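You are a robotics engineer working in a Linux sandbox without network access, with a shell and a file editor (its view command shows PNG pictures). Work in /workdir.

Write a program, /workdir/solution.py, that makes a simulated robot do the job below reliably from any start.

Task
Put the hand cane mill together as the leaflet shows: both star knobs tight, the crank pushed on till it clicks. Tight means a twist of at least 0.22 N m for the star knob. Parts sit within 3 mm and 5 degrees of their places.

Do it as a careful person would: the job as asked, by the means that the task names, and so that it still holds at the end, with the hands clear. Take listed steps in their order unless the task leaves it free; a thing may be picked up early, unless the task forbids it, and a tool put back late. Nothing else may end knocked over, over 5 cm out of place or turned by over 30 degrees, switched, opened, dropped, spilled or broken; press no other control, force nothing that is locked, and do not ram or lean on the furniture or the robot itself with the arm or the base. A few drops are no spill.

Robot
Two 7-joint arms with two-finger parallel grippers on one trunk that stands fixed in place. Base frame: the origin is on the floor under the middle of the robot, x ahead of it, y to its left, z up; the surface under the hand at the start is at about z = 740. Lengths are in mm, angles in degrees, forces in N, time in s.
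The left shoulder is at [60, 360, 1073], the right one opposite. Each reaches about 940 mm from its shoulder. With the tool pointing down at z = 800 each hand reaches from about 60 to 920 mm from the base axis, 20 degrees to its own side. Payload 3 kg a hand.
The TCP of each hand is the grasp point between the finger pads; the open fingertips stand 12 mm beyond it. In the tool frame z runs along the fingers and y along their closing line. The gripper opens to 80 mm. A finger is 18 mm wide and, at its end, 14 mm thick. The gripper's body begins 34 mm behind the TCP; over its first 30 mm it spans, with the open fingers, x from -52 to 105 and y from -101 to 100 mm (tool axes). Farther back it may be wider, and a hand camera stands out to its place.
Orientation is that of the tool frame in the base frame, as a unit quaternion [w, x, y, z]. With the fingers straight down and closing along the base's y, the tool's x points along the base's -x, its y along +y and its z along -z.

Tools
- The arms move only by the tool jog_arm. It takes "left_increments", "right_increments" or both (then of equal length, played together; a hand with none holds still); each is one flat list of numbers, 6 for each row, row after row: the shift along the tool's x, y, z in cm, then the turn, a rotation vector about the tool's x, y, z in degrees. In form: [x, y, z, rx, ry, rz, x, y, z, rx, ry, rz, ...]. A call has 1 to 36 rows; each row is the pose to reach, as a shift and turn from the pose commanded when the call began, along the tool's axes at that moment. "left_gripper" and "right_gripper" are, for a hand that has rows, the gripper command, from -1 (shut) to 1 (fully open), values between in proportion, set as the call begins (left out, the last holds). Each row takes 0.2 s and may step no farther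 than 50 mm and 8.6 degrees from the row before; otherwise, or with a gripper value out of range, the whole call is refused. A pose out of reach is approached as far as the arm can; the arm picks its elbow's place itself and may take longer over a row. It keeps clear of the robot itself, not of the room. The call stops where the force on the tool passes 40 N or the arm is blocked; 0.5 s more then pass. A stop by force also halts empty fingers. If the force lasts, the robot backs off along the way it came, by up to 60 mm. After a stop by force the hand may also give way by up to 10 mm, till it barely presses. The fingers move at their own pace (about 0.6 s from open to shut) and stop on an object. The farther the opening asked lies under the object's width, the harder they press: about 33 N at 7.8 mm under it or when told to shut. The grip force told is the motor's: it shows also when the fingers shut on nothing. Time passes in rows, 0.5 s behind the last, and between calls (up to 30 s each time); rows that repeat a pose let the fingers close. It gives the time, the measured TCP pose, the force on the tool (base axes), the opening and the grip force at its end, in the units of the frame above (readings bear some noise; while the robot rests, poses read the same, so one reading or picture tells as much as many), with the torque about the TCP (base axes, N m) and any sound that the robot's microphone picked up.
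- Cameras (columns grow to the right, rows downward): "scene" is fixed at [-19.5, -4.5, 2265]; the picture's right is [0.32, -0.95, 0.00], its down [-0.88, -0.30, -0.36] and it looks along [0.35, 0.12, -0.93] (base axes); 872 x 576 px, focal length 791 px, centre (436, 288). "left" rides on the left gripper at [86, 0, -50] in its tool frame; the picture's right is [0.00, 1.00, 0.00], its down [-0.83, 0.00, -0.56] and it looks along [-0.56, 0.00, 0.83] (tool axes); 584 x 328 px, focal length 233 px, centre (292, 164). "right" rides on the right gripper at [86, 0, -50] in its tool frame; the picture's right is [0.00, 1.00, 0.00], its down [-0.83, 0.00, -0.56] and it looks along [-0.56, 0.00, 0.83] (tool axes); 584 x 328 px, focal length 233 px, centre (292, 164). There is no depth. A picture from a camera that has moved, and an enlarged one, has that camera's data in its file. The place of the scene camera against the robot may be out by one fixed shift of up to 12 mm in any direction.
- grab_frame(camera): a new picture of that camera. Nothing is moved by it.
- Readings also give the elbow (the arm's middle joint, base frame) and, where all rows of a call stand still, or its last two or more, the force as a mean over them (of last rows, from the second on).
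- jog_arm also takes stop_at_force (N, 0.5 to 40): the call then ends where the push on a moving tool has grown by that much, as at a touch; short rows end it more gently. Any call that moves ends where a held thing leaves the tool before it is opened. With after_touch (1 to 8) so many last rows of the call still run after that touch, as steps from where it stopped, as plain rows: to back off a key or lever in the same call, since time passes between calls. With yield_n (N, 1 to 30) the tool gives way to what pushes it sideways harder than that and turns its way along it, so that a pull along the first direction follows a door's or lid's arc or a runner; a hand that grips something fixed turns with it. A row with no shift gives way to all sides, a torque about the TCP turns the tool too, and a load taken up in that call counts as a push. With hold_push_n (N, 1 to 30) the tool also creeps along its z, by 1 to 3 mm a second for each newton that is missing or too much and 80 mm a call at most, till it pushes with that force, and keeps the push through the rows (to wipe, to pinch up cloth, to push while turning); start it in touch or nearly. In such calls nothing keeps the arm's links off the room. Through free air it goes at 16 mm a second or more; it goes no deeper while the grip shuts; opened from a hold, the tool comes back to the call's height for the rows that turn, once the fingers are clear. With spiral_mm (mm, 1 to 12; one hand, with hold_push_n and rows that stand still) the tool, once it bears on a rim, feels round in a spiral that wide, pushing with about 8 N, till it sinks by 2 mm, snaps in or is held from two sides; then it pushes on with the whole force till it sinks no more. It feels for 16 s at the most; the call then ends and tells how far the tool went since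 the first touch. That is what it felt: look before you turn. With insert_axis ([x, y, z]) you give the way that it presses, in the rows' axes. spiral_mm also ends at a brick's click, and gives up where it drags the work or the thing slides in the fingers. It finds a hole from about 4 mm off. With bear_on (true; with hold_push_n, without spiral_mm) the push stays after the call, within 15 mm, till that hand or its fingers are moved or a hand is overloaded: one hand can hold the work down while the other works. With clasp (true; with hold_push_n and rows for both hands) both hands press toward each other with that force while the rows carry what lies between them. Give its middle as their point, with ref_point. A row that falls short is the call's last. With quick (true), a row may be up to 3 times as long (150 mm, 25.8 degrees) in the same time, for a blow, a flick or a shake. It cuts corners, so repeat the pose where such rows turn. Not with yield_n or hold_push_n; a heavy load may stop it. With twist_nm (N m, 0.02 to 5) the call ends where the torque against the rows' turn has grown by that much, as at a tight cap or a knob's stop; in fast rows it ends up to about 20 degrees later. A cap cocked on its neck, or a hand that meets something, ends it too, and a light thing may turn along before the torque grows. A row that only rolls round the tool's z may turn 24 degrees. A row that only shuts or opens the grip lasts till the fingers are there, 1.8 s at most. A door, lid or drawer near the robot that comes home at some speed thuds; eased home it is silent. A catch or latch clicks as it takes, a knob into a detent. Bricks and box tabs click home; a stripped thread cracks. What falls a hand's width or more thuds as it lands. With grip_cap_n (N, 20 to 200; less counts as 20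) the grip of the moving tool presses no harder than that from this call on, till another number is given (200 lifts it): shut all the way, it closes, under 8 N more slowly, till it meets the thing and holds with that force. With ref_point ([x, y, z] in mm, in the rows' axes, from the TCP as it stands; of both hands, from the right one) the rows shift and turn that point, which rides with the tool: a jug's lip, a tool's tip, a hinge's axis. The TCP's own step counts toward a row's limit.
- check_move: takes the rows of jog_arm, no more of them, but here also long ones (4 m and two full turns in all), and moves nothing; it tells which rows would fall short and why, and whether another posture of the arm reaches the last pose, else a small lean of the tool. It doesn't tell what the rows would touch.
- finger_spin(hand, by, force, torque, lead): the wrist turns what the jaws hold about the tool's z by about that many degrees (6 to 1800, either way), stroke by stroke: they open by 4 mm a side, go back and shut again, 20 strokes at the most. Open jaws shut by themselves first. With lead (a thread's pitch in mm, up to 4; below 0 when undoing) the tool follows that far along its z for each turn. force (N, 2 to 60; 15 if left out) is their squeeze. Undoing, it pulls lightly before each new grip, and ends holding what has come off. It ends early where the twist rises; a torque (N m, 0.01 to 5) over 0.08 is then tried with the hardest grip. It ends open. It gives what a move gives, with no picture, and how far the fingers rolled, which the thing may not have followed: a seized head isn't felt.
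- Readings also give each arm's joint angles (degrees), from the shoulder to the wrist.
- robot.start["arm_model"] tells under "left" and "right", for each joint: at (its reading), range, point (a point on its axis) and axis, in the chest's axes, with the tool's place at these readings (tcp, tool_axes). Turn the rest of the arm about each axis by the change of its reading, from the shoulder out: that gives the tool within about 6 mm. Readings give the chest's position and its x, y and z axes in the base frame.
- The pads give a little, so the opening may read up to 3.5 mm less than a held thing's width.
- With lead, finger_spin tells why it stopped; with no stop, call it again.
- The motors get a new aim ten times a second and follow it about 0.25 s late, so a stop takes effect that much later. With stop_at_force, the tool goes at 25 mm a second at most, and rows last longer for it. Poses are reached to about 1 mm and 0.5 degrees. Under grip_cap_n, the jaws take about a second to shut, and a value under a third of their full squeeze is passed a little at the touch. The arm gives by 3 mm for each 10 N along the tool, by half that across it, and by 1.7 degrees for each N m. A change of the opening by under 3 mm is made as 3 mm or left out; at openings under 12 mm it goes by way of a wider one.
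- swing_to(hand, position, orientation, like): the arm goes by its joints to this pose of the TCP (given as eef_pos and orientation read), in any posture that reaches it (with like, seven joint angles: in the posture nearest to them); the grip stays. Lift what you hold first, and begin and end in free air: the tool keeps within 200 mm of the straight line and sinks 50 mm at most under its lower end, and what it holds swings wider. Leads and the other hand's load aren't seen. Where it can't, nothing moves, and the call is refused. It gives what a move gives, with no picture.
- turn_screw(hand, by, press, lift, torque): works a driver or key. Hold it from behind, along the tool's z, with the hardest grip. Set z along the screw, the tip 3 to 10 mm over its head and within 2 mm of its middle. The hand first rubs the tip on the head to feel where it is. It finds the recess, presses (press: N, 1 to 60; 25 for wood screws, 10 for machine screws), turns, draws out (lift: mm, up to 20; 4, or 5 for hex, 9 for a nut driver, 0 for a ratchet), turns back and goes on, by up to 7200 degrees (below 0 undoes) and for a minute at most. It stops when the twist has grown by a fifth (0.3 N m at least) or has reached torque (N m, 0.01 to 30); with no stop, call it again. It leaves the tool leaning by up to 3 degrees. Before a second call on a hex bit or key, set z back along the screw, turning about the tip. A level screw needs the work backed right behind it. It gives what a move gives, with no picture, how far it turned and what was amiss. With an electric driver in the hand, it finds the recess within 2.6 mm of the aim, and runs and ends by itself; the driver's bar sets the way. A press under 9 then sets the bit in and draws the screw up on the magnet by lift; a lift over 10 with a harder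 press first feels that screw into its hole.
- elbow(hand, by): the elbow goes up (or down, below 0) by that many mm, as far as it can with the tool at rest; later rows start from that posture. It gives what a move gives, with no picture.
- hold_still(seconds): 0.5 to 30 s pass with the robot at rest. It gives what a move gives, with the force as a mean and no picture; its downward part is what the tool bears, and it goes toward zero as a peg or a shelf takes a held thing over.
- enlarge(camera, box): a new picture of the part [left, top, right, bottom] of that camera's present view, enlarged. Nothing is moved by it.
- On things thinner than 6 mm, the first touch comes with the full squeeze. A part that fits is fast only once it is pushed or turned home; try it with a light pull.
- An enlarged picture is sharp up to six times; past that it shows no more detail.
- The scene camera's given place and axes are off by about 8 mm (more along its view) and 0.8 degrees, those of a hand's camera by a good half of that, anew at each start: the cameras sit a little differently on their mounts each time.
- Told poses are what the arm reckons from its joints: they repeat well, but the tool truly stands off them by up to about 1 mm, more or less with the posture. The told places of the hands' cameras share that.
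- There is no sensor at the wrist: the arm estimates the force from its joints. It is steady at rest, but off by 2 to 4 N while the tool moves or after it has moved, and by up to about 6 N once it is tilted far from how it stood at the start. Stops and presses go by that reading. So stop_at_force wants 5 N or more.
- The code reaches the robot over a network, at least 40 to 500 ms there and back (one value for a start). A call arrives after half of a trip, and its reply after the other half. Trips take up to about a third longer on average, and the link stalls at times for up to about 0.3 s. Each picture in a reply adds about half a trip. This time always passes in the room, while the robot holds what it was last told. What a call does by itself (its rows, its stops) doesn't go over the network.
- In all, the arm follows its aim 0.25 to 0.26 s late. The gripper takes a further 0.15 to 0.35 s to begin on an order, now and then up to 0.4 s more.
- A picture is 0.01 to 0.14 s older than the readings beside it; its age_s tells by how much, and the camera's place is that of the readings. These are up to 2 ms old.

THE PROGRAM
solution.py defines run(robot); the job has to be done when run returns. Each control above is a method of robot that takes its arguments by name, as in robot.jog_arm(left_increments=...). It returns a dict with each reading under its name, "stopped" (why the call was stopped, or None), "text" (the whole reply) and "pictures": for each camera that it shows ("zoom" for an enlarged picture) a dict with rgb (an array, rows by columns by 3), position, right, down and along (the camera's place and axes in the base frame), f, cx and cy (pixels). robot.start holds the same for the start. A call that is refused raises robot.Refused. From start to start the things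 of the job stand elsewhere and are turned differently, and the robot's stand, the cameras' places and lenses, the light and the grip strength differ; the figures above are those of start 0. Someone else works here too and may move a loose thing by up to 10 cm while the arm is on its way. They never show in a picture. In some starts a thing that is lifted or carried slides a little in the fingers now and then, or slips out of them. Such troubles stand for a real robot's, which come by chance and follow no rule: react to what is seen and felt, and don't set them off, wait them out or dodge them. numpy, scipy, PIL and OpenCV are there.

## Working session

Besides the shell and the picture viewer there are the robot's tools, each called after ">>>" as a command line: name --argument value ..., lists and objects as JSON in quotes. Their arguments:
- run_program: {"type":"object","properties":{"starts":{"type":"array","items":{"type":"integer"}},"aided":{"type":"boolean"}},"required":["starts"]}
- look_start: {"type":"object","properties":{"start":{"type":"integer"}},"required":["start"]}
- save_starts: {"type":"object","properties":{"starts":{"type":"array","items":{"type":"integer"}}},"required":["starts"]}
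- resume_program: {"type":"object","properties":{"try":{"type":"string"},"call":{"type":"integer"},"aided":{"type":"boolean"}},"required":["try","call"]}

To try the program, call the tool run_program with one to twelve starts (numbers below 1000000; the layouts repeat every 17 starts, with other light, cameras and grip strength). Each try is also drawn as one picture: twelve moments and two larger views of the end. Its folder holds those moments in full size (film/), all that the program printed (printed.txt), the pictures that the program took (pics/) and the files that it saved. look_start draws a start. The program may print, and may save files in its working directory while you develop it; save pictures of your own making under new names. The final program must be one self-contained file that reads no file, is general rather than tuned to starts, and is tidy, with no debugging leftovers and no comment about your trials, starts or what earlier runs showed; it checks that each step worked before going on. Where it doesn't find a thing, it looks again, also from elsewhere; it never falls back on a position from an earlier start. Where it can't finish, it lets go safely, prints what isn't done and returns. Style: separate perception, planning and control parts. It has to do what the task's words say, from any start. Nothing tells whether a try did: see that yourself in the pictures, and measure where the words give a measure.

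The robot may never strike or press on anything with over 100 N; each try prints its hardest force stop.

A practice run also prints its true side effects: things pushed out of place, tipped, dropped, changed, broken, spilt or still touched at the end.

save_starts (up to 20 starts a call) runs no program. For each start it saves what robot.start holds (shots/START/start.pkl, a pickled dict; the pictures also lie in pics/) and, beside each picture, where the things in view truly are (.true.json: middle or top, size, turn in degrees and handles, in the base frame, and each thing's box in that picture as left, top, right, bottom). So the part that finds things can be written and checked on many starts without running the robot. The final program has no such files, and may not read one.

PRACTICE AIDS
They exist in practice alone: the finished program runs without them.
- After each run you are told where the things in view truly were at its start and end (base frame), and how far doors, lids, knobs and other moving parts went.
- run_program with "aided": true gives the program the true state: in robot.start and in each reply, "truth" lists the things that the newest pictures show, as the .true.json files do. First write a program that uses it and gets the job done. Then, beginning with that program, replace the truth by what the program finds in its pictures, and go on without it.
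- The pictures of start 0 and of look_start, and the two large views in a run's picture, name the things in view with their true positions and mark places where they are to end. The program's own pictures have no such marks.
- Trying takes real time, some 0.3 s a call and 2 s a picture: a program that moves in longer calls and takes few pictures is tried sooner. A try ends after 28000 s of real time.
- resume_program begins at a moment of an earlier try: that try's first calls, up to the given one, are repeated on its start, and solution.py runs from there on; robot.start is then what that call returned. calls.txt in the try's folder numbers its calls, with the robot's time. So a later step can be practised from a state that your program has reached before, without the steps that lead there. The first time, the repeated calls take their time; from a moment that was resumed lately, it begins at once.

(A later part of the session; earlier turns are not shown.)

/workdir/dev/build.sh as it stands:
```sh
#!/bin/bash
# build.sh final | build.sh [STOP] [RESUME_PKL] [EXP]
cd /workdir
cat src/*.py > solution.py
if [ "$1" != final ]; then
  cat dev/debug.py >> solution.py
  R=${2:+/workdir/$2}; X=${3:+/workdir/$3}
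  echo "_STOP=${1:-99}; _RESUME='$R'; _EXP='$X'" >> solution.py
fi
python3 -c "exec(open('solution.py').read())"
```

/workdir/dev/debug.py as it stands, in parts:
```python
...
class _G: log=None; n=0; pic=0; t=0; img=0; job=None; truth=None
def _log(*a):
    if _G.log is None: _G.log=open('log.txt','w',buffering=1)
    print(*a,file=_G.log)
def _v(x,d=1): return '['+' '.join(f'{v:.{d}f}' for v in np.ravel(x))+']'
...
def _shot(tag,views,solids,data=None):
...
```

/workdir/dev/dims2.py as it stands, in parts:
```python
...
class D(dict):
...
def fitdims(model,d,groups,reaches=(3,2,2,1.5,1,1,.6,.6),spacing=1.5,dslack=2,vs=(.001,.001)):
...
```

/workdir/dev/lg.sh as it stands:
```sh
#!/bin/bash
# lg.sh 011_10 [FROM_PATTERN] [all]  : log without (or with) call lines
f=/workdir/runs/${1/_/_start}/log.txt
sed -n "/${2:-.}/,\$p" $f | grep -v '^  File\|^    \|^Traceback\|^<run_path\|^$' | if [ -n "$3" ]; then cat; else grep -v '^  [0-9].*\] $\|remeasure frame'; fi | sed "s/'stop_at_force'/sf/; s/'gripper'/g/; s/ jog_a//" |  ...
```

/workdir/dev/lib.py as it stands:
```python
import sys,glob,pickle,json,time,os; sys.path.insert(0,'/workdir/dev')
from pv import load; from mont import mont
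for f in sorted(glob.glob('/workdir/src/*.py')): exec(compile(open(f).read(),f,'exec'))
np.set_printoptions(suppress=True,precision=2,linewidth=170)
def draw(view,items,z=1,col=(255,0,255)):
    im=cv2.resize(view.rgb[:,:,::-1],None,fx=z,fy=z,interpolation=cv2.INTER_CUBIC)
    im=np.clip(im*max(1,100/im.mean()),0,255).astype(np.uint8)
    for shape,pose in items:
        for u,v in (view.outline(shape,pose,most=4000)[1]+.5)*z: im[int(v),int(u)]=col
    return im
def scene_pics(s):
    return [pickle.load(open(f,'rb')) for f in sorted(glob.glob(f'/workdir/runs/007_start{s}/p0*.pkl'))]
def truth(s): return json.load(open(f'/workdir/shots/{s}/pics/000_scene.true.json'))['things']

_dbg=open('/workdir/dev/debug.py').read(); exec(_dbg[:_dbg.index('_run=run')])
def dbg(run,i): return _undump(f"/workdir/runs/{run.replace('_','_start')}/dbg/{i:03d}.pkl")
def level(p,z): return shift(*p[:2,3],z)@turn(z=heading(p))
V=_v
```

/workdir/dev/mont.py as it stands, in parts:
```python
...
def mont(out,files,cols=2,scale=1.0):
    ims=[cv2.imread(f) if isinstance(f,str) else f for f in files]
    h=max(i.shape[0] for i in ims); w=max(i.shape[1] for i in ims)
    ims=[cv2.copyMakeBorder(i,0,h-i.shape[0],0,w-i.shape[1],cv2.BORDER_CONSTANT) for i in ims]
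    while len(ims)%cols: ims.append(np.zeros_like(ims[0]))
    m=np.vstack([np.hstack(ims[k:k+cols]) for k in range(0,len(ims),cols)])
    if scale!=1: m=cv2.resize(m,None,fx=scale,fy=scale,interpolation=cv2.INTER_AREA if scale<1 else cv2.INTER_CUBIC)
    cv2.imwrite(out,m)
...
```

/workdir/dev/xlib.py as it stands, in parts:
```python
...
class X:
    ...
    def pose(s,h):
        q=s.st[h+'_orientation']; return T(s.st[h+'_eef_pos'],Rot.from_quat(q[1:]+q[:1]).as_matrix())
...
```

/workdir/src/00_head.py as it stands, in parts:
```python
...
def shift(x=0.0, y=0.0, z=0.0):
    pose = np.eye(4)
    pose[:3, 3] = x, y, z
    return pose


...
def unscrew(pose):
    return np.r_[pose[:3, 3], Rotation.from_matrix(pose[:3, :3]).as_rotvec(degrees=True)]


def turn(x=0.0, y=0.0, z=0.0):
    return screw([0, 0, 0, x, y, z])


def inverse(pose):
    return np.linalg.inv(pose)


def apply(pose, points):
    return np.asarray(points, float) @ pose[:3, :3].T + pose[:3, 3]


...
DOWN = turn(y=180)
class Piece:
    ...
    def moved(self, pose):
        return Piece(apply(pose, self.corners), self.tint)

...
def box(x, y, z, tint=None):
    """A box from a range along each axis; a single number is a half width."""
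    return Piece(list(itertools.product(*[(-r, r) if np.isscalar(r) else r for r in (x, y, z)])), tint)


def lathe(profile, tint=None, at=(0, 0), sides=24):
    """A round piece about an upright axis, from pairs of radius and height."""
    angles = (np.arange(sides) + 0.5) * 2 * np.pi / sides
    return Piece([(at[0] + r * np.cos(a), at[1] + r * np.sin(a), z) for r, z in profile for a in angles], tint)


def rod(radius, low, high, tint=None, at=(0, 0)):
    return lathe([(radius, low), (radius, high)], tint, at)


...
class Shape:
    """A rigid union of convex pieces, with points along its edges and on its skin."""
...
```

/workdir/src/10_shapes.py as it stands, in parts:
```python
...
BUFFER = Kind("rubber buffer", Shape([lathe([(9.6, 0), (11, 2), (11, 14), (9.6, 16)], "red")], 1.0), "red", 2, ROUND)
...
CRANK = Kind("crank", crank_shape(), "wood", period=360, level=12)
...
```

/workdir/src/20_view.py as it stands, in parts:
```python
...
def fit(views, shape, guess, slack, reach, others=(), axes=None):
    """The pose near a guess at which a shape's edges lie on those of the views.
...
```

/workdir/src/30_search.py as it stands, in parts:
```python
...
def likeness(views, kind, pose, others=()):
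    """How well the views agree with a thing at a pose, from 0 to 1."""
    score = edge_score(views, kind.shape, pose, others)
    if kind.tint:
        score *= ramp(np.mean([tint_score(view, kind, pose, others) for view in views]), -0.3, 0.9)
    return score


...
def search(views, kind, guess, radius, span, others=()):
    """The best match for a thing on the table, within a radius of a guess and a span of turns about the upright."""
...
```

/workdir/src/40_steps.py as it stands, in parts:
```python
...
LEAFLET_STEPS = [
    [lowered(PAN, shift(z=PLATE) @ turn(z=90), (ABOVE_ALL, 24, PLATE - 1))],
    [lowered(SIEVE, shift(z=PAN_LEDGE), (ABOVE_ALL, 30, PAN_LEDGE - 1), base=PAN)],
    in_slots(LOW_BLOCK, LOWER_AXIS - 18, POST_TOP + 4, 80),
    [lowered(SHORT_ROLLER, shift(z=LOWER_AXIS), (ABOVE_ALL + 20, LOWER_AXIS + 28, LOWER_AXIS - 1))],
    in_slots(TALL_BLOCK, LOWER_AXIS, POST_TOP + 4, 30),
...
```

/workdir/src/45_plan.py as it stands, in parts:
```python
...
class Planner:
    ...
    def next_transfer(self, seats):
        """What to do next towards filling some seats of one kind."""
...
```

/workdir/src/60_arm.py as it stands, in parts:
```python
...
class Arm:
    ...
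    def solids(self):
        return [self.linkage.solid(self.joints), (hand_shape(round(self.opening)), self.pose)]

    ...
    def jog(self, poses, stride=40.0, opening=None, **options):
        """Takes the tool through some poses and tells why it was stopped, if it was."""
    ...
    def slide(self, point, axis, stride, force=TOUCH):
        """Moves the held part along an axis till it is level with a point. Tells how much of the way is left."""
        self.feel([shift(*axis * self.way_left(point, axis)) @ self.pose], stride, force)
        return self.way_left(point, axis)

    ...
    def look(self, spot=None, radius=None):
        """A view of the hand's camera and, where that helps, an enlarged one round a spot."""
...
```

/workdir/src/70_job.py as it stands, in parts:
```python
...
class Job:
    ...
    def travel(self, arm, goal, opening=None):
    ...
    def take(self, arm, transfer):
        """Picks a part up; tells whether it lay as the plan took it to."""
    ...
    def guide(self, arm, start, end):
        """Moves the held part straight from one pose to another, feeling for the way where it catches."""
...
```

```bash
cd /workdir && cat dev/x1.py && W=230 dev/lg.sh 022_7 . all | sed 's/ q \[[^]]*\]//' | tail -32; cat dev/dims2.py | head -50
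```

```text
F=job.scene.frame; seat=LEAFLET_STEPS[11][0]
tr=job.planner.next_transfer([seat]); arm=job.arms[tr.hand]
def show(tag):
    v=arm.look(apply(F.pose,(0,-105,121)),40); _shot(tag,v[:1],[],0)
    robot.grab_frame(camera=arm.hand)
    _log('@',tag,[(t['name'],_v(apply(inverse(F.pose),t['centre'])),t['tilt'],t['size']) for t in _G.truth if t['name'] in('crank','long roller')])
job.take(arm,tr)
P=lambda y:F.pose@shift(0,y,121)
job.travel(arm,P(-127)@inverse(arm.within)); show('0')
job.guide(arm,P(-127),P(-105)); show('1'); job.guide(arm,P(-105),P(-90)); show('2')
arm.slide(P(-62)[:3,3],F.pose[:3,1],1,8); show('3')
if 'click' not in arm.reply.get('heard',''): arm.slide(P(-60)[:3,3],F.pose[:3,1],1,32)
show('4')
arm.release(34); show('d'); robot.hold_still(seconds=2); show('e')
PLAN crank right seat from [748 -258] to [580 -32 861] cost 5+2 w 24 lean 21
  423 1057s l n8  [573.3 151.6 1080.1] F [0 0 -1] M [-0.09 0.00 0.06] w 78.9 
  424 1060s l swing n0  [100.2 689.8 1133.3] F [-0 1 -1] M [0.18 -0.09 -0.24] w 78.9 
  425 1064s r swing n0  [614.9 -283.1 1079.9] F [1 0 -2] M [-0.11 -0.05 -0.11] w 39.8 
  426 1067s r n13 {g: -0.05} [749.1 -266.4 825.3] F [1 1 -0] M [-0.20 -0.08 -0.16] w 39.8 
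inspect crank  0.59 [2.6 -5.4 -0.0 -0.0 -0.0 0.5] truth-est [0.4 -1.6 1.2] tilt 88 <1>
  429 1071s r n15 {sf: 8.0} [753.2 -268.8 759.3] F [1 1 -0] M [-0.10 0.08 0.08] w 39.8 
  430 1072s r n1 {'grip_cap_n': 200, g: -1.0} [752.9 -269.2 759.3] F [0 0 -0] M [-0.10 0.04 0.05] w 23.5 
  431 1074s r n5  [752.3 -270.0 824.6] F [1 1 -4] M [-0.01 0.18 -0.25] w 23.5 
  432 1077s r n14  [582.5 -83.5 868.5] F [0 1 -2] M [0.10 0.00 -0.13] w 23.5 
@ 0 [('long roller', '[-0.3 -2.0 121.1]', 90, [49.0, 49.0, 195.0]), ('crank', '[43.0 -174.9 121.1]', 90, [112.0, 24.0, 94.0])]
  436 1078s r n2 {sf: 8.0} [583.2 -83.5 867.7] F [0 1 -3] M [0.10 -0.01 -0.09] w 23.5 
  437 1079s r n1 {sf: 8.0} [581.9 -84.1 868.5] F [-0 1 -3] M [-0.02 -0.04 -0.15] w 23.5 
  438 1080s r n1 {sf: 8.0} [581.9 -84.1 868.4] F [0 1 -3] M [-0.05 -0.03 -0.14] w 23.5 
  439 1081s r n1 {sf: 8.0} [582.8 -84.1 868.9] F [0 1 -3] M [-0.01 -0.02 -0.11] w 23.5 
  440 1081s r n1 {sf: 8.0} [582.7 -84.0 868.4] F [0 1 -3] M [-0.04 -0.07 -0.11] w 23.5 
  441 1084s r n10 {sf: 8.0} [581.8 -61.1 868.0] F [2 0 -3] M [0.14 0.11 0.01] w 23.5 
@ 1 [('long roller', '[-0.3 -2.0 121.1]', 90, [49.0, 49.0, 195.0]), ('crank', '[43.9 -152.9 121.1]', 90, [112.0, 24.0, 94.0])]
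  445 1085s r n2 {sf: 8.0} [582.0 -61.2 868.8] F [2 1 -3] M [0.09 0.11 0.01] w 23.5 
  446 1086s r n1 {sf: 8.0} [581.9 -61.2 868.7] F [2 1 -3] M [0.10 0.10 0.00] w 23.5 
  447 1088s r n6 {sf: 8.0} [580.0 -46.8 868.2] F [2 0 -3] M [-0.08 0.12 -0.09] w 23.5 
@ 2 [('long roller', '[-0.3 -2.0 121.1]', 90, [49.0, 49.0, 195.0]), ('crank', '[42.4 -138.8 121.1]', 90, [112.0, 24.0, 94.0])]
  451 1092s r n29 {sf: 8} [580.5 -34.0 868.0] F [1 -2 -5] M [-0.01 0.06 0.03] w 23.5 ## {'stopped': "stopped in row 17 (right hand): TOUCH"}
@ 3 [('long roller', '[0.8 0.9 121.1]', 90, [49.0, 49.0, 195.0]), ('crank', '[43.9 -124.9 121.1]', 90, [112.0, 24.0, 94.0])]
  455 1097s r n18 {sf: 32} [580.9 -32.0 867.8] F [1 -2 -4] M [-0.07 0.10 -0.08] w 23.5 ## {'stopped': "stopped in row 18 (right hand): TOUCH", 'heard': 'snap'}
@ 4 [('long roller', '[0.8 0.9 121.1]', 90, [49.0, 49.0, 195.0]), ('crank', '[45.0 -123.9 120.1]', 90, [112.0, 24.0, 94.0])]
  459 1098s r n1 {g: -0.15} [579.9 -31.4 869.8] F [2 0 -1] M [0.12 0.12 -0.21] w 33.7 
@ d [('long roller', '[0.8 -0.1 121.1]', 90, [49.0, 49.0, 195.0]), ('crank', '[-26.1 -124.1 85.1]', 90, [112.0, 24.0, 94.0])]
  463 1101s r hold_ n0 {'seconds': 2} [580.0 -31.4 869.6] F [1 1 -1] M [0.12 0.11 -0.22] w 33.7 
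@ e [('long roller', '[-0.2 -0.0 121.1]', 90, [49.0, 49.0, 195.0]), ('crank', '[-0.0 -124.1 77.1]', 90, [112.0, 24.0, 94.0])]
from lib import *
class D(dict):
    __getattr__=dict.__getitem__
def tagged_edges(shape):
    tab=[];off=0
    for piece in shape.pieces:
        for i,j,a,b in piece.edges():
            s,sp=piece.corners[i],piece.corners[j]-piece.corners[i]; c=max(1,round(np.linalg.norm(sp)/shape.spacing))
            for k in range(c): tab.append((*(s+sp*(k+.5)/c),off+i,off+j,(k+.5)/c))
        off+=len(piece.corners)
    return np.array(tab)
def fitdims(model,d,groups,reaches=(3,2,2,1.5,1,1,.6,.6),spacing=1.5,dslack=2,vs=(.001,.001)):
    "groups: list of dict(views,pose,slack,others); every view has own small slack vs"
    d=D(d); K=list(d); d0=np.array([d[k] for k in K],float); allv=[(g,v) for g in groups for v in g['views']]
    p0=[g['pose'].copy() for g in groups]; v0=[v.pose.copy() for _,v in allv]; n=len(K)+6*len(groups)+6*len(allv)
    for reach in reaches:
        sh=Shape(model(d),spacing); tab=tagged_edges(sh); tree=cKDTree(tab[:,:3])
        dC=np.array([(np.vstack([p.corners for p in model(D({**d,k:d[k]+.01}))])-sh.corners)/.01 for k in K]); ms=[];ls=[]
        for i,(g,v) in enumerate(allv):
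            pose=g['pose']; m=EdgeMatch(v,sh,pose,reach,g.get('others',()))
            if not len(m.points): continue
            t=tab[tree.query(apply(inverse(pose),m.points))[1]]; a,b,s=t[:,3].astype(int),t[:,4].astype(int),t[:,5:6]
            L=np.zeros((len(s),n)); L[:,:len(K)]=np.einsum('knd,nd->nk',dC[:,a]*(1-s)+dC[:,b]*s,m.pull@pose[:3,:3])
            o=len(K)+6*[id(x) for x in groups].index(id(g)); L[:,o:o+6]=m.levers(pose); c=len(K)+6*len(groups)+6*i; L[:,c:c+6]=-m.levers(v.pose); ms.append(m); ls.append(L)
        off=np.concatenate([np.array([d[k] for k in K])-d0]+[unscrew(inverse(p)@g['pose']) for p,g in zip(p0,groups)]+[unscrew(inverse(p)@v.pose) for p,(_,v) in zip(v0,allv)])
        sl=np.concatenate([[dslack]*len(K)]+[g['slack'] for g in groups]+[[vs[0]]*3+[vs[1]]*3]*len(allv))
        st=settle(ms,ls,off,sl,reach)
        for k,s in zip(K,st): d[k]+=s
        st=st[len(K):].reshape(-1,6)
        for g,s in zip(groups,st): g['pose']=g['pose']@screw(s)
        for (_,v),s in zip(allv,st[len(groups):]): v.pose=v.pose@screw(s)
    sh=Shape(model(d),spacing)
    print({k:round(float(v),2) for k,v in d.items()}); print('scores',V([edge_score([v],sh,g['pose'],g.get('others',())) for g,v in allv],2))
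    return sh,d
```

```bash
cd /workdir && grep -h '^held\|^inspect' runs/01[6-9]_start7/log.txt runs/02[01]_start7/log.txt | cut -c1-130
```

```text
inspect long r  0.39 [-0.0 -0.9 -0.0 -0.0 -0.0 0.4] truth-est [0.5 1.2 0.5] tilt 90 <1>
held long r 0.40 [-0.3 -0.1 -0.4 -0.0 0.3 -0.1] truth-est [0.2 1.1 -0.1] tilt 90 <2>
held long r 0.46 [0.0 0.0 -0.2 -0.0 -0.1 -0.0] truth-est [-0.4 0.6 -0.5] tilt 90 <3>
inspect pinned  0.70 [3.6 5.7 -0.0 0.0 0.0 0.2] truth-est [-0.3 -0.3 0.2] tilt 0 <5>
held pinned 0.72 [-0.1 -0.1 0.3 0.1 0.2 -0.1] truth-est [-0.2 0.1 0.3] tilt 1 <6>
held pinned 0.70 [-0.1 0.1 -0.0 -0.0 0.2 -0.0] truth-est [-0.5 0.2 0.3] tilt 0 <7>
inspect pinned  0.53 [2.2 -2.3 -0.0 0.0 0.0 -0.2] truth-est [-0.8 0.4 0.3] tilt 0 <9>
held pinned 0.78 [-0.1 -0.1 0.0 -0.0 0.4 -0.1] truth-est [0.6 0.6 -0.1] tilt 0 <10>
inspect pinned  0.75 [0.8 0.1 -0.0 0.0 0.0 0.1] truth-est [0.5 -0.7 0.7] tilt 0 <11>
held pinned 0.75 [-0.2 -0.0 -0.2 -0.2 0.2 -0.0] truth-est [-0.6 0.4 0.2] tilt 0 <12>
held pinned 0.71 [-0.1 -0.1 -0.1 -0.1 0.2 -0.0] truth-est [-0.5 -0.3 0.3] tilt 0 <13>
inspect rubber  0.80 [-4.4 -2.0 -0.0 -0.0 0.0 -0.0] truth-est [0.2 -0.1 0.2] tilt 0 <15>
inspect rubber  0.82 [0.0 -0.5 0.0 -0.0 0.0 -0.0] truth-est [-0.3 -0.1 0.2] tilt 0 <16>
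inspect rubber  0.82 [-0.1 1.2 -0.0 -0.0 0.0 0.0] truth-est [-0.1 -0.0 0.2] tilt 0 <17>
inspect rubber  0.81 [0.1 -0.4 0.0 -0.0 0.0 0.0] truth-est [0.4 -0.1 0.2] tilt 0 <18>
inspect rubber  0.83 [-0.3 -0.6 -0.0 -0.0 0.0 0.0] truth-est [-0.2 0.2 0.2] tilt 0 <19>
inspect rubber  0.82 [0.2 -0.6 0.0 -0.0 0.0 0.0] truth-est [0.2 -0.0 0.2] tilt 0 <20>
inspect rubber  0.82 [-0.1 -0.5 0.0 -0.0 0.0 0.0] truth-est [-0.3 0.1 0.2] tilt 0 <21>
inspect rubber  0.82 [-0.1 -0.1 -0.0 -0.0 0.0 0.0] truth-est [0.6 0.2 0.2] tilt 0 <22>
inspect rubber  0.82 [0.2 -0.1 0.0 -0.0 0.0 -0.0] truth-est [-0.5 -0.1 0.2] tilt 0 <23>
inspect rubber  0.83 [0.1 -0.5 0.0 -0.0 0.0 -0.0] truth-est [0.0 -0.2 0.2] tilt 0 <24>
inspect bridge  0.65 [3.0 1.1 -0.0 0.0 -0.0 0.1] truth-est [-0.1 -0.4 0.2] tilt 0 <25>
held bridge 0.67 [-0.1 -0.0 0.3 -0.0 -0.4 0.0] truth-est [0.3 -0.2 0.5] tilt 1 <26>
held bridge 0.69 [-0.1 -0.0 0.1 -0.0 -0.0 0.0] truth-est [0.1 0.6 -0.2] tilt 0 <27>
inspect rubber  0.80 [-4.3 -1.8 -0.0 -0.0 0.0 -0.0] truth-est [0.4 -0.2 0.2] tilt 0 <1>
held rubber 0.49 [-0.4 -0.1 -0.1 0.0 0.4 -0.0] truth-est [0.5 -0.5 -0.4] tilt 0 <2>
held rubber 0.50 [-0.2 0.3 0.1 -0.1 0.0 0.0] truth-est [0.6 -0.3 0.1] tilt 1 <3>
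inspect rubber  0.76 [2.4 2.0 -0.0 -0.0 0.0 -0.0] truth-est [-0.3 0.2 0.2] tilt 0 <5>
held rubber 0.45 [-2.6 -0.1 1.7 0.0 1.0 -0.0] truth-est [-2.8 0.7 1.9] tilt 0 <6>
held rubber 0.41 [-0.0 -0.0 -0.1 0.0 -0.0 0.0] truth-est [-2.1 1.1 1.5] tilt 1 <7>
inspect bridge  0.63 [2.9 1.3 -0.0 0.0 -0.0 0.1] truth-est [-0.3 -0.5 0.2] tilt 0 <9>
held bridge 0.69 [-0.2 -0.1 0.0 0.1 -0.1 -0.2] truth-est [0.5 0.0 -0.2] tilt 1 <10>
held bridge 0.69 [-0.0 0.0 -0.0 0.0 0.0 -0.0] truth-est [0.3 -0.2 -0.4] tilt 0 <11>
inspect star k  0.67 [-2.8 3.2 -0.0 -0.0 0.0 0.2] truth-est [0.2 -0.3 0.2] tilt 0 <13>
held star k 0.59 [-0.3 -0.0 -0.4 -0.1 0.3 0.0] truth-est [-0.3 0.0 0.2] tilt 0 <14>
held star k 0.60 [0.1 -0.2 0.1 -0.0 0.1 -0.0] truth-est [0.1 0.2 0.3] tilt 0 <15>
inspect star k  0.62 [-1.6 -2.6 -0.0 -0.0 -0.0 0.5] truth-est [0.1 0.7 0.2] tilt 0 <17>
held star k 0.62 [0.1 0.0 -0.1 -0.1 0.0 -0.0] truth-est [0.5 -0.3 0.2] tilt 0 <18>
held star k 0.63 [-0.0 0.0 -0.1 -0.0 0.0 -0.0] truth-est [-0.2 0.1 -0.0] tilt 0 <19>
inspect star k  0.66 [-2.8 2.8 -0.0 -0.0 0.0 0.1] truth-est [-0.0 -0.6 0.2] tilt 0 <1>
held star k 0.59 [-0.2 -0.0 0.1 0.1 0.4 -0.0] truth-est [-0.5 0.2 0.0] tilt 0 <2>
held star k 0.59 [-0.1 -0.0 0.1 0.1 0.1 -0.0] truth-est [0.1 -0.0 -0.3] tilt 0 <3>
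inspect star k  0.62 [-1.5 -2.4 -0.0 -0.0 -0.0 0.4] truth-est [0.2 0.6 0.2] tilt 0 <5>
held star k 0.61 [-0.0 0.0 -0.0 -0.0 0.3 0.0] truth-est [0.4 -0.4 -0.5] tilt 1 <6>
held star k 0.63 [-0.1 0.0 -0.1 0.0 0.1 0.0] truth-est [0.5 0.4 0.5] tilt 0 <7>
inspect gear c  0.56 [0.3 -0.7 0.0 0.0 -0.0 -0.3] truth-est [-0.2 -0.3 0.4] tilt 0 <9>
held gear c 0.59 [-0.6 0.0 -0.1 -0.0 -0.2 -0.0] truth-est [-0.1 1.0 0.6] tilt 0 <10>
held gear c 0.70 [-0.3 -0.0 -0.1 -0.1 0.5 0.0] truth-est [0.1 0.8 1.1] tilt 0 <11>
held gear c 0.64 [-0.2 -0.0 -0.0 -0.0 0.2 0.1] truth-est [0.4 0.6 1.1] tilt 0 <12>
inspect crank  0.56 [2.8 -5.7 -0.0 -0.0 -0.0 0.5] truth-est [0.2 -1.4 1.2] tilt 88 <14>
held crank 0.57 [-3.0 0.0 1.6 0.5 3.0 -0.4] truth-est [-0.2 0.6 3.0] tilt 91 <15>
held crank 0.62 [-0.1 0.0 0.0 0.3 -0.3 -0.1] truth-est [-0.7 0.4 2.3] tilt 88 <16>
```

```bash
cd /workdir && cat > dev/x1.py <<'EOF'
F=job.scene.frame; seat=LEAFLET_STEPS[11][0]
tr=job.planner.next_transfer([seat]); arm=job.arms[tr.hand]
th=tr.thing
def show(tag):
    robot.grab_frame(camera=arm.hand)
    _log('@',tag,[(t['name'],_v(apply(inverse(F.pose),t['centre']))) for t in _G.truth if t['name'] in('crank','long roller','short roller')])
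vs=[]
for a in (-70,20,110):
    job.travel(arm,shift(*th.middle)@turn(z=a)@shift(-10,0,70)@DOWN,60); vs+=arm.look(th.middle,70)[-1:]
_shot('table',vs,[],(th,job.scene.solids(th)))
job.take(arm,tr)
P=lambda y:F.pose@shift(0,y,121)
_shot('held',arm.look(th.middle,70),[],(th,arm.pose))
job.travel(arm,P(-127)@inverse(arm.within)); show('0')
job.guide(arm,P(-127),P(-105)); job.guide(arm,P(-105),P(-90)); show('2')
ax=F.pose[:3,1]
for f in (5,8,11,14,17,20,24,28,32):
    arm.slide(P(-50)[:3,3],ax,1,f); show(f'push {f}')
    if arm.reply.get('heard'): break
for f in (4,5,6,8,11,14,17,20,24):
    left=arm.slide(P(-92)[:3,3],-ax,1,f); show(f'pull {f}')
    if left<2: break
for f in (25,):
    arm.slide(P(-50)[:3,3],ax,1.5,f); show(f'push {f}')
for k in range(4):
    arm.jog([shift(*-1.5*ax)@arm.pose]*3); show('back')
EOF
bash dev/build.sh 99 runs/020_start7/state11_c422.pkl dev/x1.py; ls runs | tail -3
```

```text
020_start7
021_start7
022_start7
```

>>> resume_program --try "020_start7" --call 422 --aided true

```text
start 7: the program ran to its end; ended at 1151 s after 73 calls; force stops 0; side effects: mill crank is still touched; picture: runs/023_start7/film.png
truly, at the start (base frame, mm): juice pan middle [439.0, 226.0, 752.0], turned 17.0 degrees; pulp sieve middle [685.0, 520.0, 750.0], turned -71.0 degrees; low bearing block middle [505.0, -106.0, 749.0], turned 118.0 degrees; tall bearing block middle [634.0, -236.0, 764.0], turned 61.0 degrees; pinned bearing block middle [535.0, -452.0, 755.0], turned -138.0 degrees; rubber buffer middle [803.0, -204.0, 748.0], turned 17.0 degrees; low bearing block middle [773.0, -128.0, 749.0], turned -68.0 degrees; tall bearing block middle [625.0, -120.0, 764.0], turned -142.0 degrees; pinned bearing block middle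 [800.0, 49.0, 755.0], turned 168.0 degrees; rubber buffer middle [498.0, -183.0, 748.0], turned -122.0 degrees; short roller middle [639.0, 290.0, 776.0], turned 6.0 degrees; long roller middle [724.0, 285.0, 776.0], turned 6.0 degrees; bridge plate middle [739.0, -3.0, 759.0], turned -88.0 degrees; gear cover middle [697.0, 119.0, 811.0], turned -14.0 degrees; star knob middle [664.0, -53.0, 754.0], turned -121.0 degrees; star knob middle [487.0, -307.0, 754.0], turned 146.0 degrees
truly, at the end (base frame, mm): juice pan middle [578.0, 49.0, 762.0], turned 92.0 degrees; pulp sieve middle [578.0, 49.0, 772.0], turned -88.0 degrees; tall bearing block middle [575.0, 110.0, 836.0], turned -88.0 degrees; pinned bearing block middle [575.0, 110.0, 876.0], turned -88.0 degrees; rubber buffer middle [574.0, 110.0, 887.0], turned -16.0 degrees; short roller middle [577.0, 61.0, 812.0], turned 2.0 degrees; long roller middle [577.0, 47.0, 861.0], turned 2.0 degrees; bridge plate middle [578.0, 50.0, 901.0], turned -88.0 degrees; gear cover middle [574.0, 144.0, 821.0], turned -87.0 degrees; star knob middle [558.0, -8.0, 920.0], turned 174.0 degrees; star knob middle [596.0, 110.0, 920.0], turned 180.0 degrees; crank middle [625.0, -76.0, 857.0], turned 2.0 degrees; plate rest middle [739.0, -3.0, 747.0], turned -88.0 degrees; roller rest middle [682.0, 283.0, 759.0], turned -84.0 degrees; cane mill leaflet middle [936.0, 91.0, 873.0], turned -90.0 degrees
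filled 16 cpu 2 wall 185 rss 146
```

```bash
cd /workdir && W=230 dev/lg.sh 023_7 '^@ 2' all | sed 's/ q \[[^]]*\]//; s/ M \[[^]]*\]//; s/(right hand)//'
```

```text
@ 2 [('short roller', '[0.2 11.0 72.1]'), ('long roller', '[-0.3 -2.0 121.1]'), ('crank', '[43.4 -137.8 121.1]')]
  456 1110s r n36 {sf: 5} [580.2 -34.2 868.7] F [-0 -1 -5] w 23.5 ## {'stopped': "stopped in row 17 : TOUCH"}
@ push 5 [('short roller', '[0.2 11.0 72.1]'), ('long roller', '[0.8 0.9 121.1]'), ('crank', '[43.9 -125.9 120.1]')]
  458 1111s r n28 {sf: 8} [580.9 -34.0 868.5] F [0 -2 -3] w 23.5 ## {'stopped': "stopped in row 6 : TOUCH"}
@ push 8 [('short roller', '[0.2 11.0 72.1]'), ('long roller', '[0.8 0.9 121.1]'), ('crank', '[43.9 -124.9 120.1]')]
  460 1113s r n28 {sf: 11} [580.6 -33.8 868.6] F [0 -1 -4] w 23.5 ## {'stopped': "stopped in row 7 : TOUCH"}
@ push 11 [('short roller', '[0.2 11.0 72.1]'), ('long roller', '[0.8 0.9 121.1]'), ('crank', '[43.9 -124.9 120.1]')]
  462 1116s r n28 {sf: 14} [580.4 -33.8 868.6] F [1 -2 -4] w 23.5 ## {'stopped': "stopped in row 9 : TOUCH"}
@ push 14 [('short roller', '[0.2 11.0 72.1]'), ('long roller', '[0.8 0.9 121.1]'), ('crank', '[43.9 -124.9 120.1]')]
  464 1119s r n28 {sf: 17} [580.4 -33.7 868.7] F [1 -3 -5] w 23.5 ## {'stopped': "stopped in row 10 : TOUCH"}
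@ push 17 [('short roller', '[0.2 11.0 72.1]'), ('long roller', '[0.8 0.9 121.1]'), ('crank', '[43.9 -124.9 119.1]')]
  466 1122s r n28 {sf: 20} [580.1 -32.3 868.3] F [2 -4 -5] w 23.5 ## {'stopped': "stopped in row 13 : TOUCH", 'heard': 'snap'}
@ push 20 [('short roller', '[0.2 11.0 72.1]'), ('long roller', '[-0.2 1.0 121.1]'), ('crank', '[44.0 -123.9 119.1]')]
  468 1124s r n16 {sf: 4} [579.8 -36.5 868.2] F [2 1 -5] w 23.5 ## {'stopped': "stopped in row 8 : TOUCH"}
@ pull 4 [('short roller', '[0.2 11.0 72.1]'), ('long roller', '[-0.4 -3.0 121.1]'), ('crank', '[42.8 -127.8 118.1]')]
  470 1126s r n12 {sf: 5} [579.6 -36.5 868.2] F [2 1 -5] w 23.5 ## {'stopped': "stopped in row 4 : TOUCH"}
@ pull 5 [('short roller', '[0.2 11.0 72.1]'), ('long roller', '[-0.4 -3.0 121.1]'), ('crank', '[42.8 -127.8 118.1]')]
  472 1127s r n12 {sf: 6} [579.7 -36.5 868.3] F [1 1 -5] w 23.5 ## {'stopped': "stopped in row 4 : TOUCH"}
@ pull 6 [('short roller', '[0.2 11.0 72.1]'), ('long roller', '[-0.4 -3.0 121.1]'), ('crank', '[42.8 -127.8 118.1]')]
  474 1129s r n12 {sf: 8} [579.6 -36.5 868.5] F [0 1 -5] w 23.5 ## {'stopped': "stopped in row 5 : TOUCH"}
@ pull 8 [('short roller', '[0.2 11.0 72.1]'), ('long roller', '[-0.4 -3.0 121.1]'), ('crank', '[42.8 -127.8 119.1]')]
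  476 1131s r n12 {sf: 11} [579.6 -36.5 868.3] F [1 1 -5] w 23.5 ## {'stopped': "stopped in row 7 : TOUCH"}
@ pull 11 [('short roller', '[0.2 11.0 72.1]'), ('long roller', '[-0.4 -3.0 121.1]'), ('crank', '[42.8 -127.8 118.1]')]
  478 1133s r n12 {sf: 14} [579.7 -36.5 868.2] F [1 1 -5] w 23.5 ## {'stopped': "stopped in row 8 : TOUCH"}
@ pull 14 [('short roller', '[0.2 11.0 72.1]'), ('long roller', '[-0.4 -3.0 121.1]'), ('crank', '[42.8 -127.8 118.1]')]
  480 1136s r n12 {sf: 17} [579.6 -36.6 868.2] F [0 1 -4] w 23.5 ## {'stopped': "stopped in row 9 : TOUCH"}
@ pull 17 [('short roller', '[0.2 11.0 72.1]'), ('long roller', '[-0.4 -3.0 121.1]'), ('crank', '[42.8 -127.8 118.1]')]
  482 1138s r n12 {sf: 20} [580.0 -37.2 869.0] F [1 1 -4] w 23.5 ## {'stopped': "stopped in row 11 : TOUCH", 'heard': 'pop'}
@ pull 20 [('short roller', '[0.2 11.0 72.1]'), ('long roller', '[-0.2 1.0 121.1]'), ('crank', '[42.8 -128.8 119.1]')]
  484 1141s r n12 {sf: 24} [580.2 -48.0 869.1] F [2 2 -3] w 23.5 
@ pull 24 [('short roller', '[0.2 11.0 72.1]'), ('long roller', '[-0.2 -0.0 121.1]'), ('crank', '[43.4 -139.8 119.1]')]
  486 1146s r n28 {sf: 25} [579.9 -32.1 868.5] F [1 -2 -4] w 23.5 ## {'stopped': "stopped in row 20 : TOUCH", 'heard': 'snap'}
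@ push 25 [('short roller', '[0.2 11.0 72.1]'), ('long roller', '[-0.2 1.0 121.1]'), ('crank', '[44.0 -123.9 117.1]')]
  488 1147s r n3  [579.8 -32.6 868.9] F [1 3 -6] w 23.5 
@ back [('short roller', '[0.2 11.0 72.1]'), ('long roller', '[-0.2 -0.0 121.1]'), ('crank', '[42.9 -124.8 118.1]')]
  490 1149s r n3  [579.4 -34.4 868.8] F [2 2 -5] w 23.5 
@ back [('short roller', '[0.2 11.0 72.1]'), ('long roller', '[-0.3 -2.0 121.1]'), ('crank', '[42.9 -125.8 117.1]')]
  492 1150s r n3  [579.9 -35.4 868.8] F [0 3 -5] w 23.5 
@ back [('short roller', '[0.2 11.0 72.1]'), ('long roller', '[-0.3 -2.0 121.1]'), ('crank', '[43.9 -126.8 117.1]')]
  494 1151s r n3  [579.8 -36.3 868.6] F [2 5 -5] w 23.5 
@ back [('short roller', '[0.2 11.0 72.1]'), ('long roller', '[-0.4 -3.0 121.1]'), ('crank', '[42.8 -127.8 117.1]')]
```

```bash
cd /workdir
cat > dev/t.py <<'EOF'
from dims2 import *
vs,(th,others)=dbg('023_7',1)
hv,(th2,tool)=dbg('023_7',3)
def model(d):
    pieces=[rod(d.r,0,d.l),box((0,d.arm),d.w,(d.a0,d.a1)),lathe([(d.r0,d.h0),(d.rh,d.h1),(d.rh,d.h2),(d.r3,d.h3)],"wood",at=(d.x,0))]
    return [p.moved(turn(x=90)) for p in pieces]
p=search(vs,CRANK,th.pose,12,20,others).pose
d=dict(r=12,l=24,arm=97.5,w=7.7,a0=17,a1=24,r0=8,h0=24,rh=11.4,h1=32,h2=88,r3=9,h3=94.5,x=88.5)
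g=[dict(views=vs,pose=p,slack=[3,3,3,3,3,3],others=others)]
sh,d=fitdims(model,d,g,vs=(.3,.05))
print(V(unscrew(inverse(level(g[0]['pose'],740))@g[0]['pose']),2))
mont('view/a.jpg',[draw(v,[(sh,g[0]['pose'])],1) for v in vs]+[draw(hv[0],[(sh,th2.pose)])],2,1.2)
EOF
dev/py dev/t.py
```

```text
{'r': 12.09, 'l': 24.07, 'arm': 98.11, 'w': 7.03, 'a0': 16.63, 'a1': 23.44, 'r0': 8.34, 'h0': 24.18, 'rh': 11.43, 'h1': 32.68, 'h2': 88.45, 'r3': 8.83, 'h3': 94.52, 'x': 88.76}
scores [0.71 0.71 0.71]
[0.00 -0.00 11.37 -2.51 1.63 0.04]
```

View /workdir/view/a.jpg

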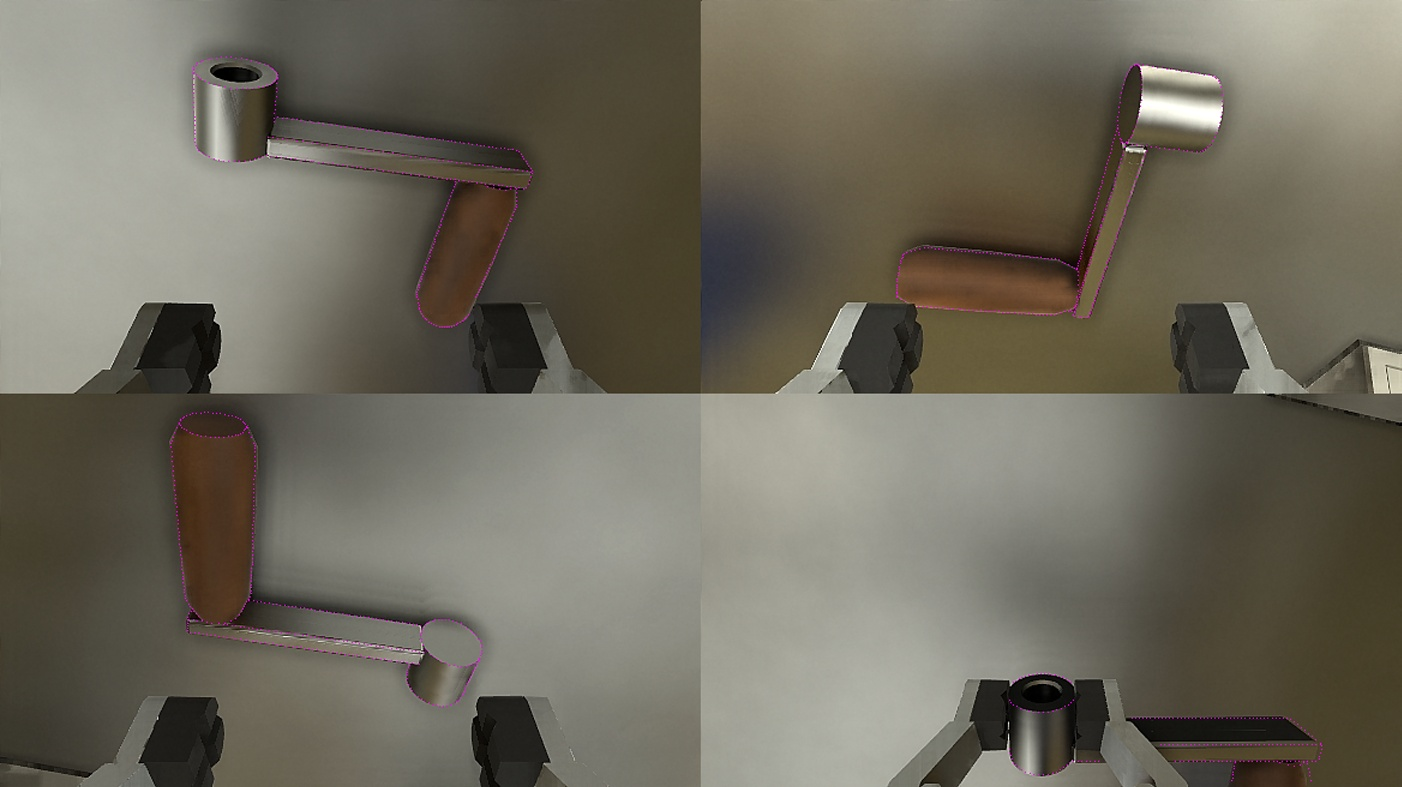

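```bash
cd /workdir && cat > dev/t.py <<'EOF'
from dims2 import *
vs,(th,others)=dbg('023_7',1)
hv,(th2,tool)=dbg('023_7',3)
def model(d):
    pieces=[rod(12,0,24),rod(d.b,-.15,1),box((0,98),7,(16.6,23.4)),lathe([(8.3,24),(11.4,32.6),(11.4,88.4),(8.8,94.5)],"wood",at=(88.7,0))]
    return [p.moved(turn(x=90)) for p in pieces]
p=search(vs,CRANK,th.pose,12,20,others).pose
g=[dict(views=vs,pose=p,slack=[3,3,3,3,3,3],others=others),dict(views=hv,pose=th2.pose@turn(x=-2.5,y=1.6),slack=[1,1,1,2,2,1])]
sh,d=fitdims(model,dict(b=7.2),g,vs=(.3,.05)); print(V(unscrew(inverse(th2.pose)@g[1]['pose'])))
ims=[]
for i in (2,6):
    vs,(th,tool,others)=dbg('018_7',i)
    ims+=[draw(vs[-1],[],1),draw(vs[-1],[th.solid],1)]
mont('view/a.jpg',ims,2,1.2)
EOF
dev/py dev/t.py
```

```text
{'b': 7.5}
scores [0.72 0.72 0.71 0.68]
[-0.0 0.1 0.2 -2.0 1.4 -0.3]
```

View /workdir/view/a.jpg

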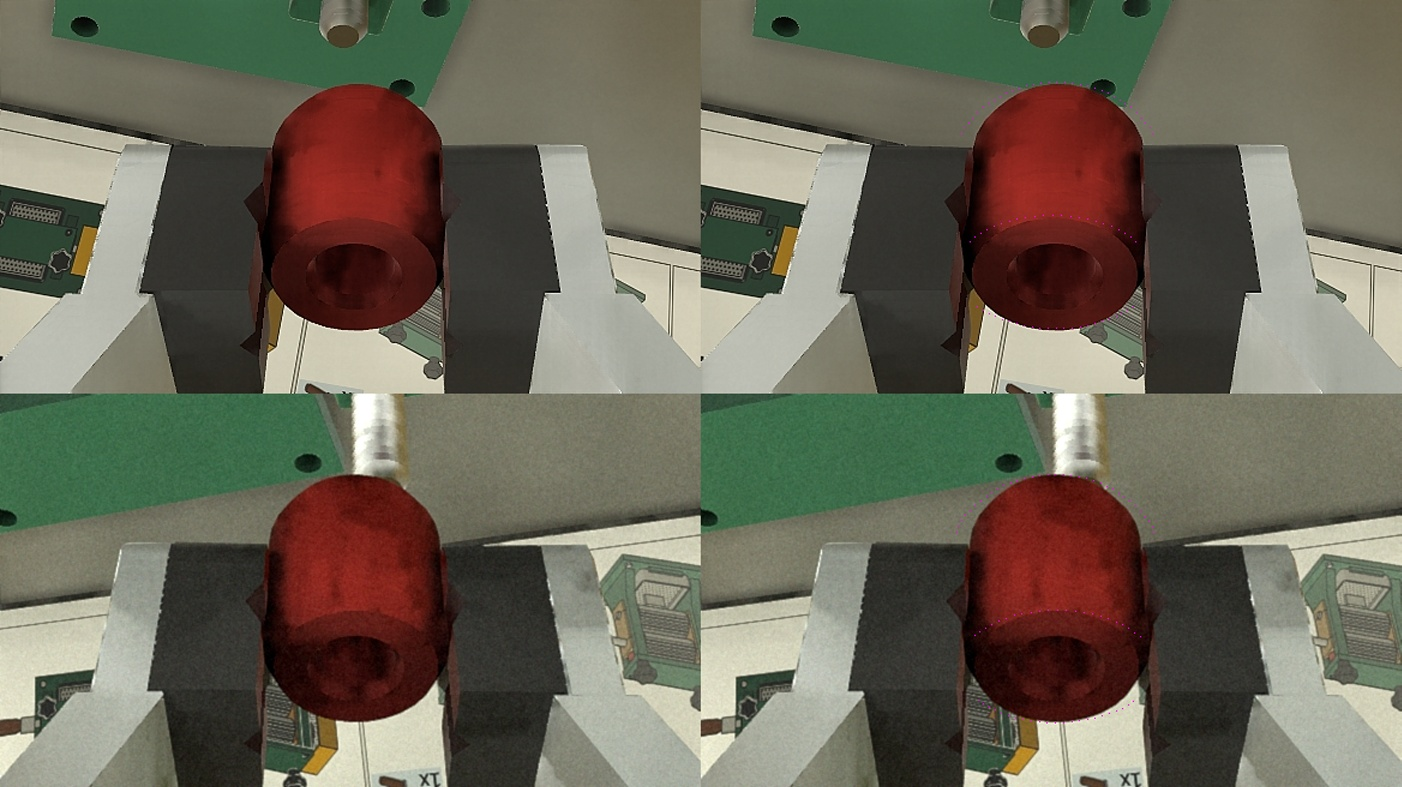

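```bash
cd /workdir && cat > dev/t.py <<'EOF'
from dims2 import *
def model(d):
    return [lathe([(9.6, 0), (11, 2), (11, 14), (9.6, 16)], "red").moved(np.diag([d.a/22,d.b/22,1,1]))]
for i in (2,3,6):
    vs,(th,tool,others)=dbg('018_7',i)
    g=[dict(views=vs,pose=th.pose,slack=[.3,.5,.3,.2,.2,.001],others=others)]
    sh,d=fitdims(model,dict(a=22,b=18.5),g,spacing=1); print(V(unscrew(inverse(th.pose)@g[0]['pose'])))
    k=replace(BUFFER,shape=Shape(model(D(a=22,b=18.7)),1.0))
    for sl,r in (([0.4,.3,.4,.4,.7,.001],3),([4,.3,4,.4,6,.001],2),([4,.3,4,.4,6,.001],6)):
        p=fit(vs,k.shape,th.pose,sl,r,others,tool); print('  %.2f'%likeness(vs,k,p,others),V(unscrew(inverse(tool)@p@inverse(th.pose)@tool)))
EOF
dev/py dev/t.py; grep "grip_cap_n': 20," runs/018_start7/log.txt | cut -c1-150
```

```text
{'a': 21.76, 'b': 18.67}
scores [0.69 0.81]
[0.1 0.1 0.2 0.0 0.0 -0.0]
  0.78 [-0.2 0.1 -0.1 -0.0 0.2 -0.0]
  0.79 [-0.3 0.1 -0.1 -0.0 0.5 -0.0]
  0.79 [-0.3 0.1 -0.1 -0.0 0.5 0.0]
{'a': 22.04, 'b': 18.62}
scores [0.64 0.78]
[0.0 -0.0 0.0 -0.0 -0.0 -0.0]
  0.71 [-0.0 -0.0 0.0 0.0 -0.0 0.0]
  0.71 [-0.1 -0.0 0.1 0.1 -0.1 0.0]
  0.71 [-0.1 -0.0 0.1 0.1 -0.1 0.0]
{'a': 21.52, 'b': 18.31}
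scores [0.59 0.73]
[-0.0 -0.0 -0.1 -0.0 0.0 -0.0]
  0.66 [-0.2 -0.0 0.2 -0.0 0.3 -0.0]
  0.69 [-1.1 0.0 0.8 -0.0 0.7 -0.0]
  0.69 [-1.1 0.0 0.8 -0.0 0.7 -0.0]
  295 534s r jog_a n1 {'grip_cap_n': 20, 'gripper': -1.0} [802.4 -204.5 757.8] F [0 -1 -1] M [-0.01 0.04 -0.02] w 17.7 q [16 64 -6 66 7 51 -82] 
  316 571s l jog_a n1 {'grip_cap_n': 20, 'gripper': -1.0} [497.9 -183.5 758.0] F [0 -0 2] M [0.06 0.22 -0.15] w 17.7 q [40 53 13 88 -16 41 -59] 
```

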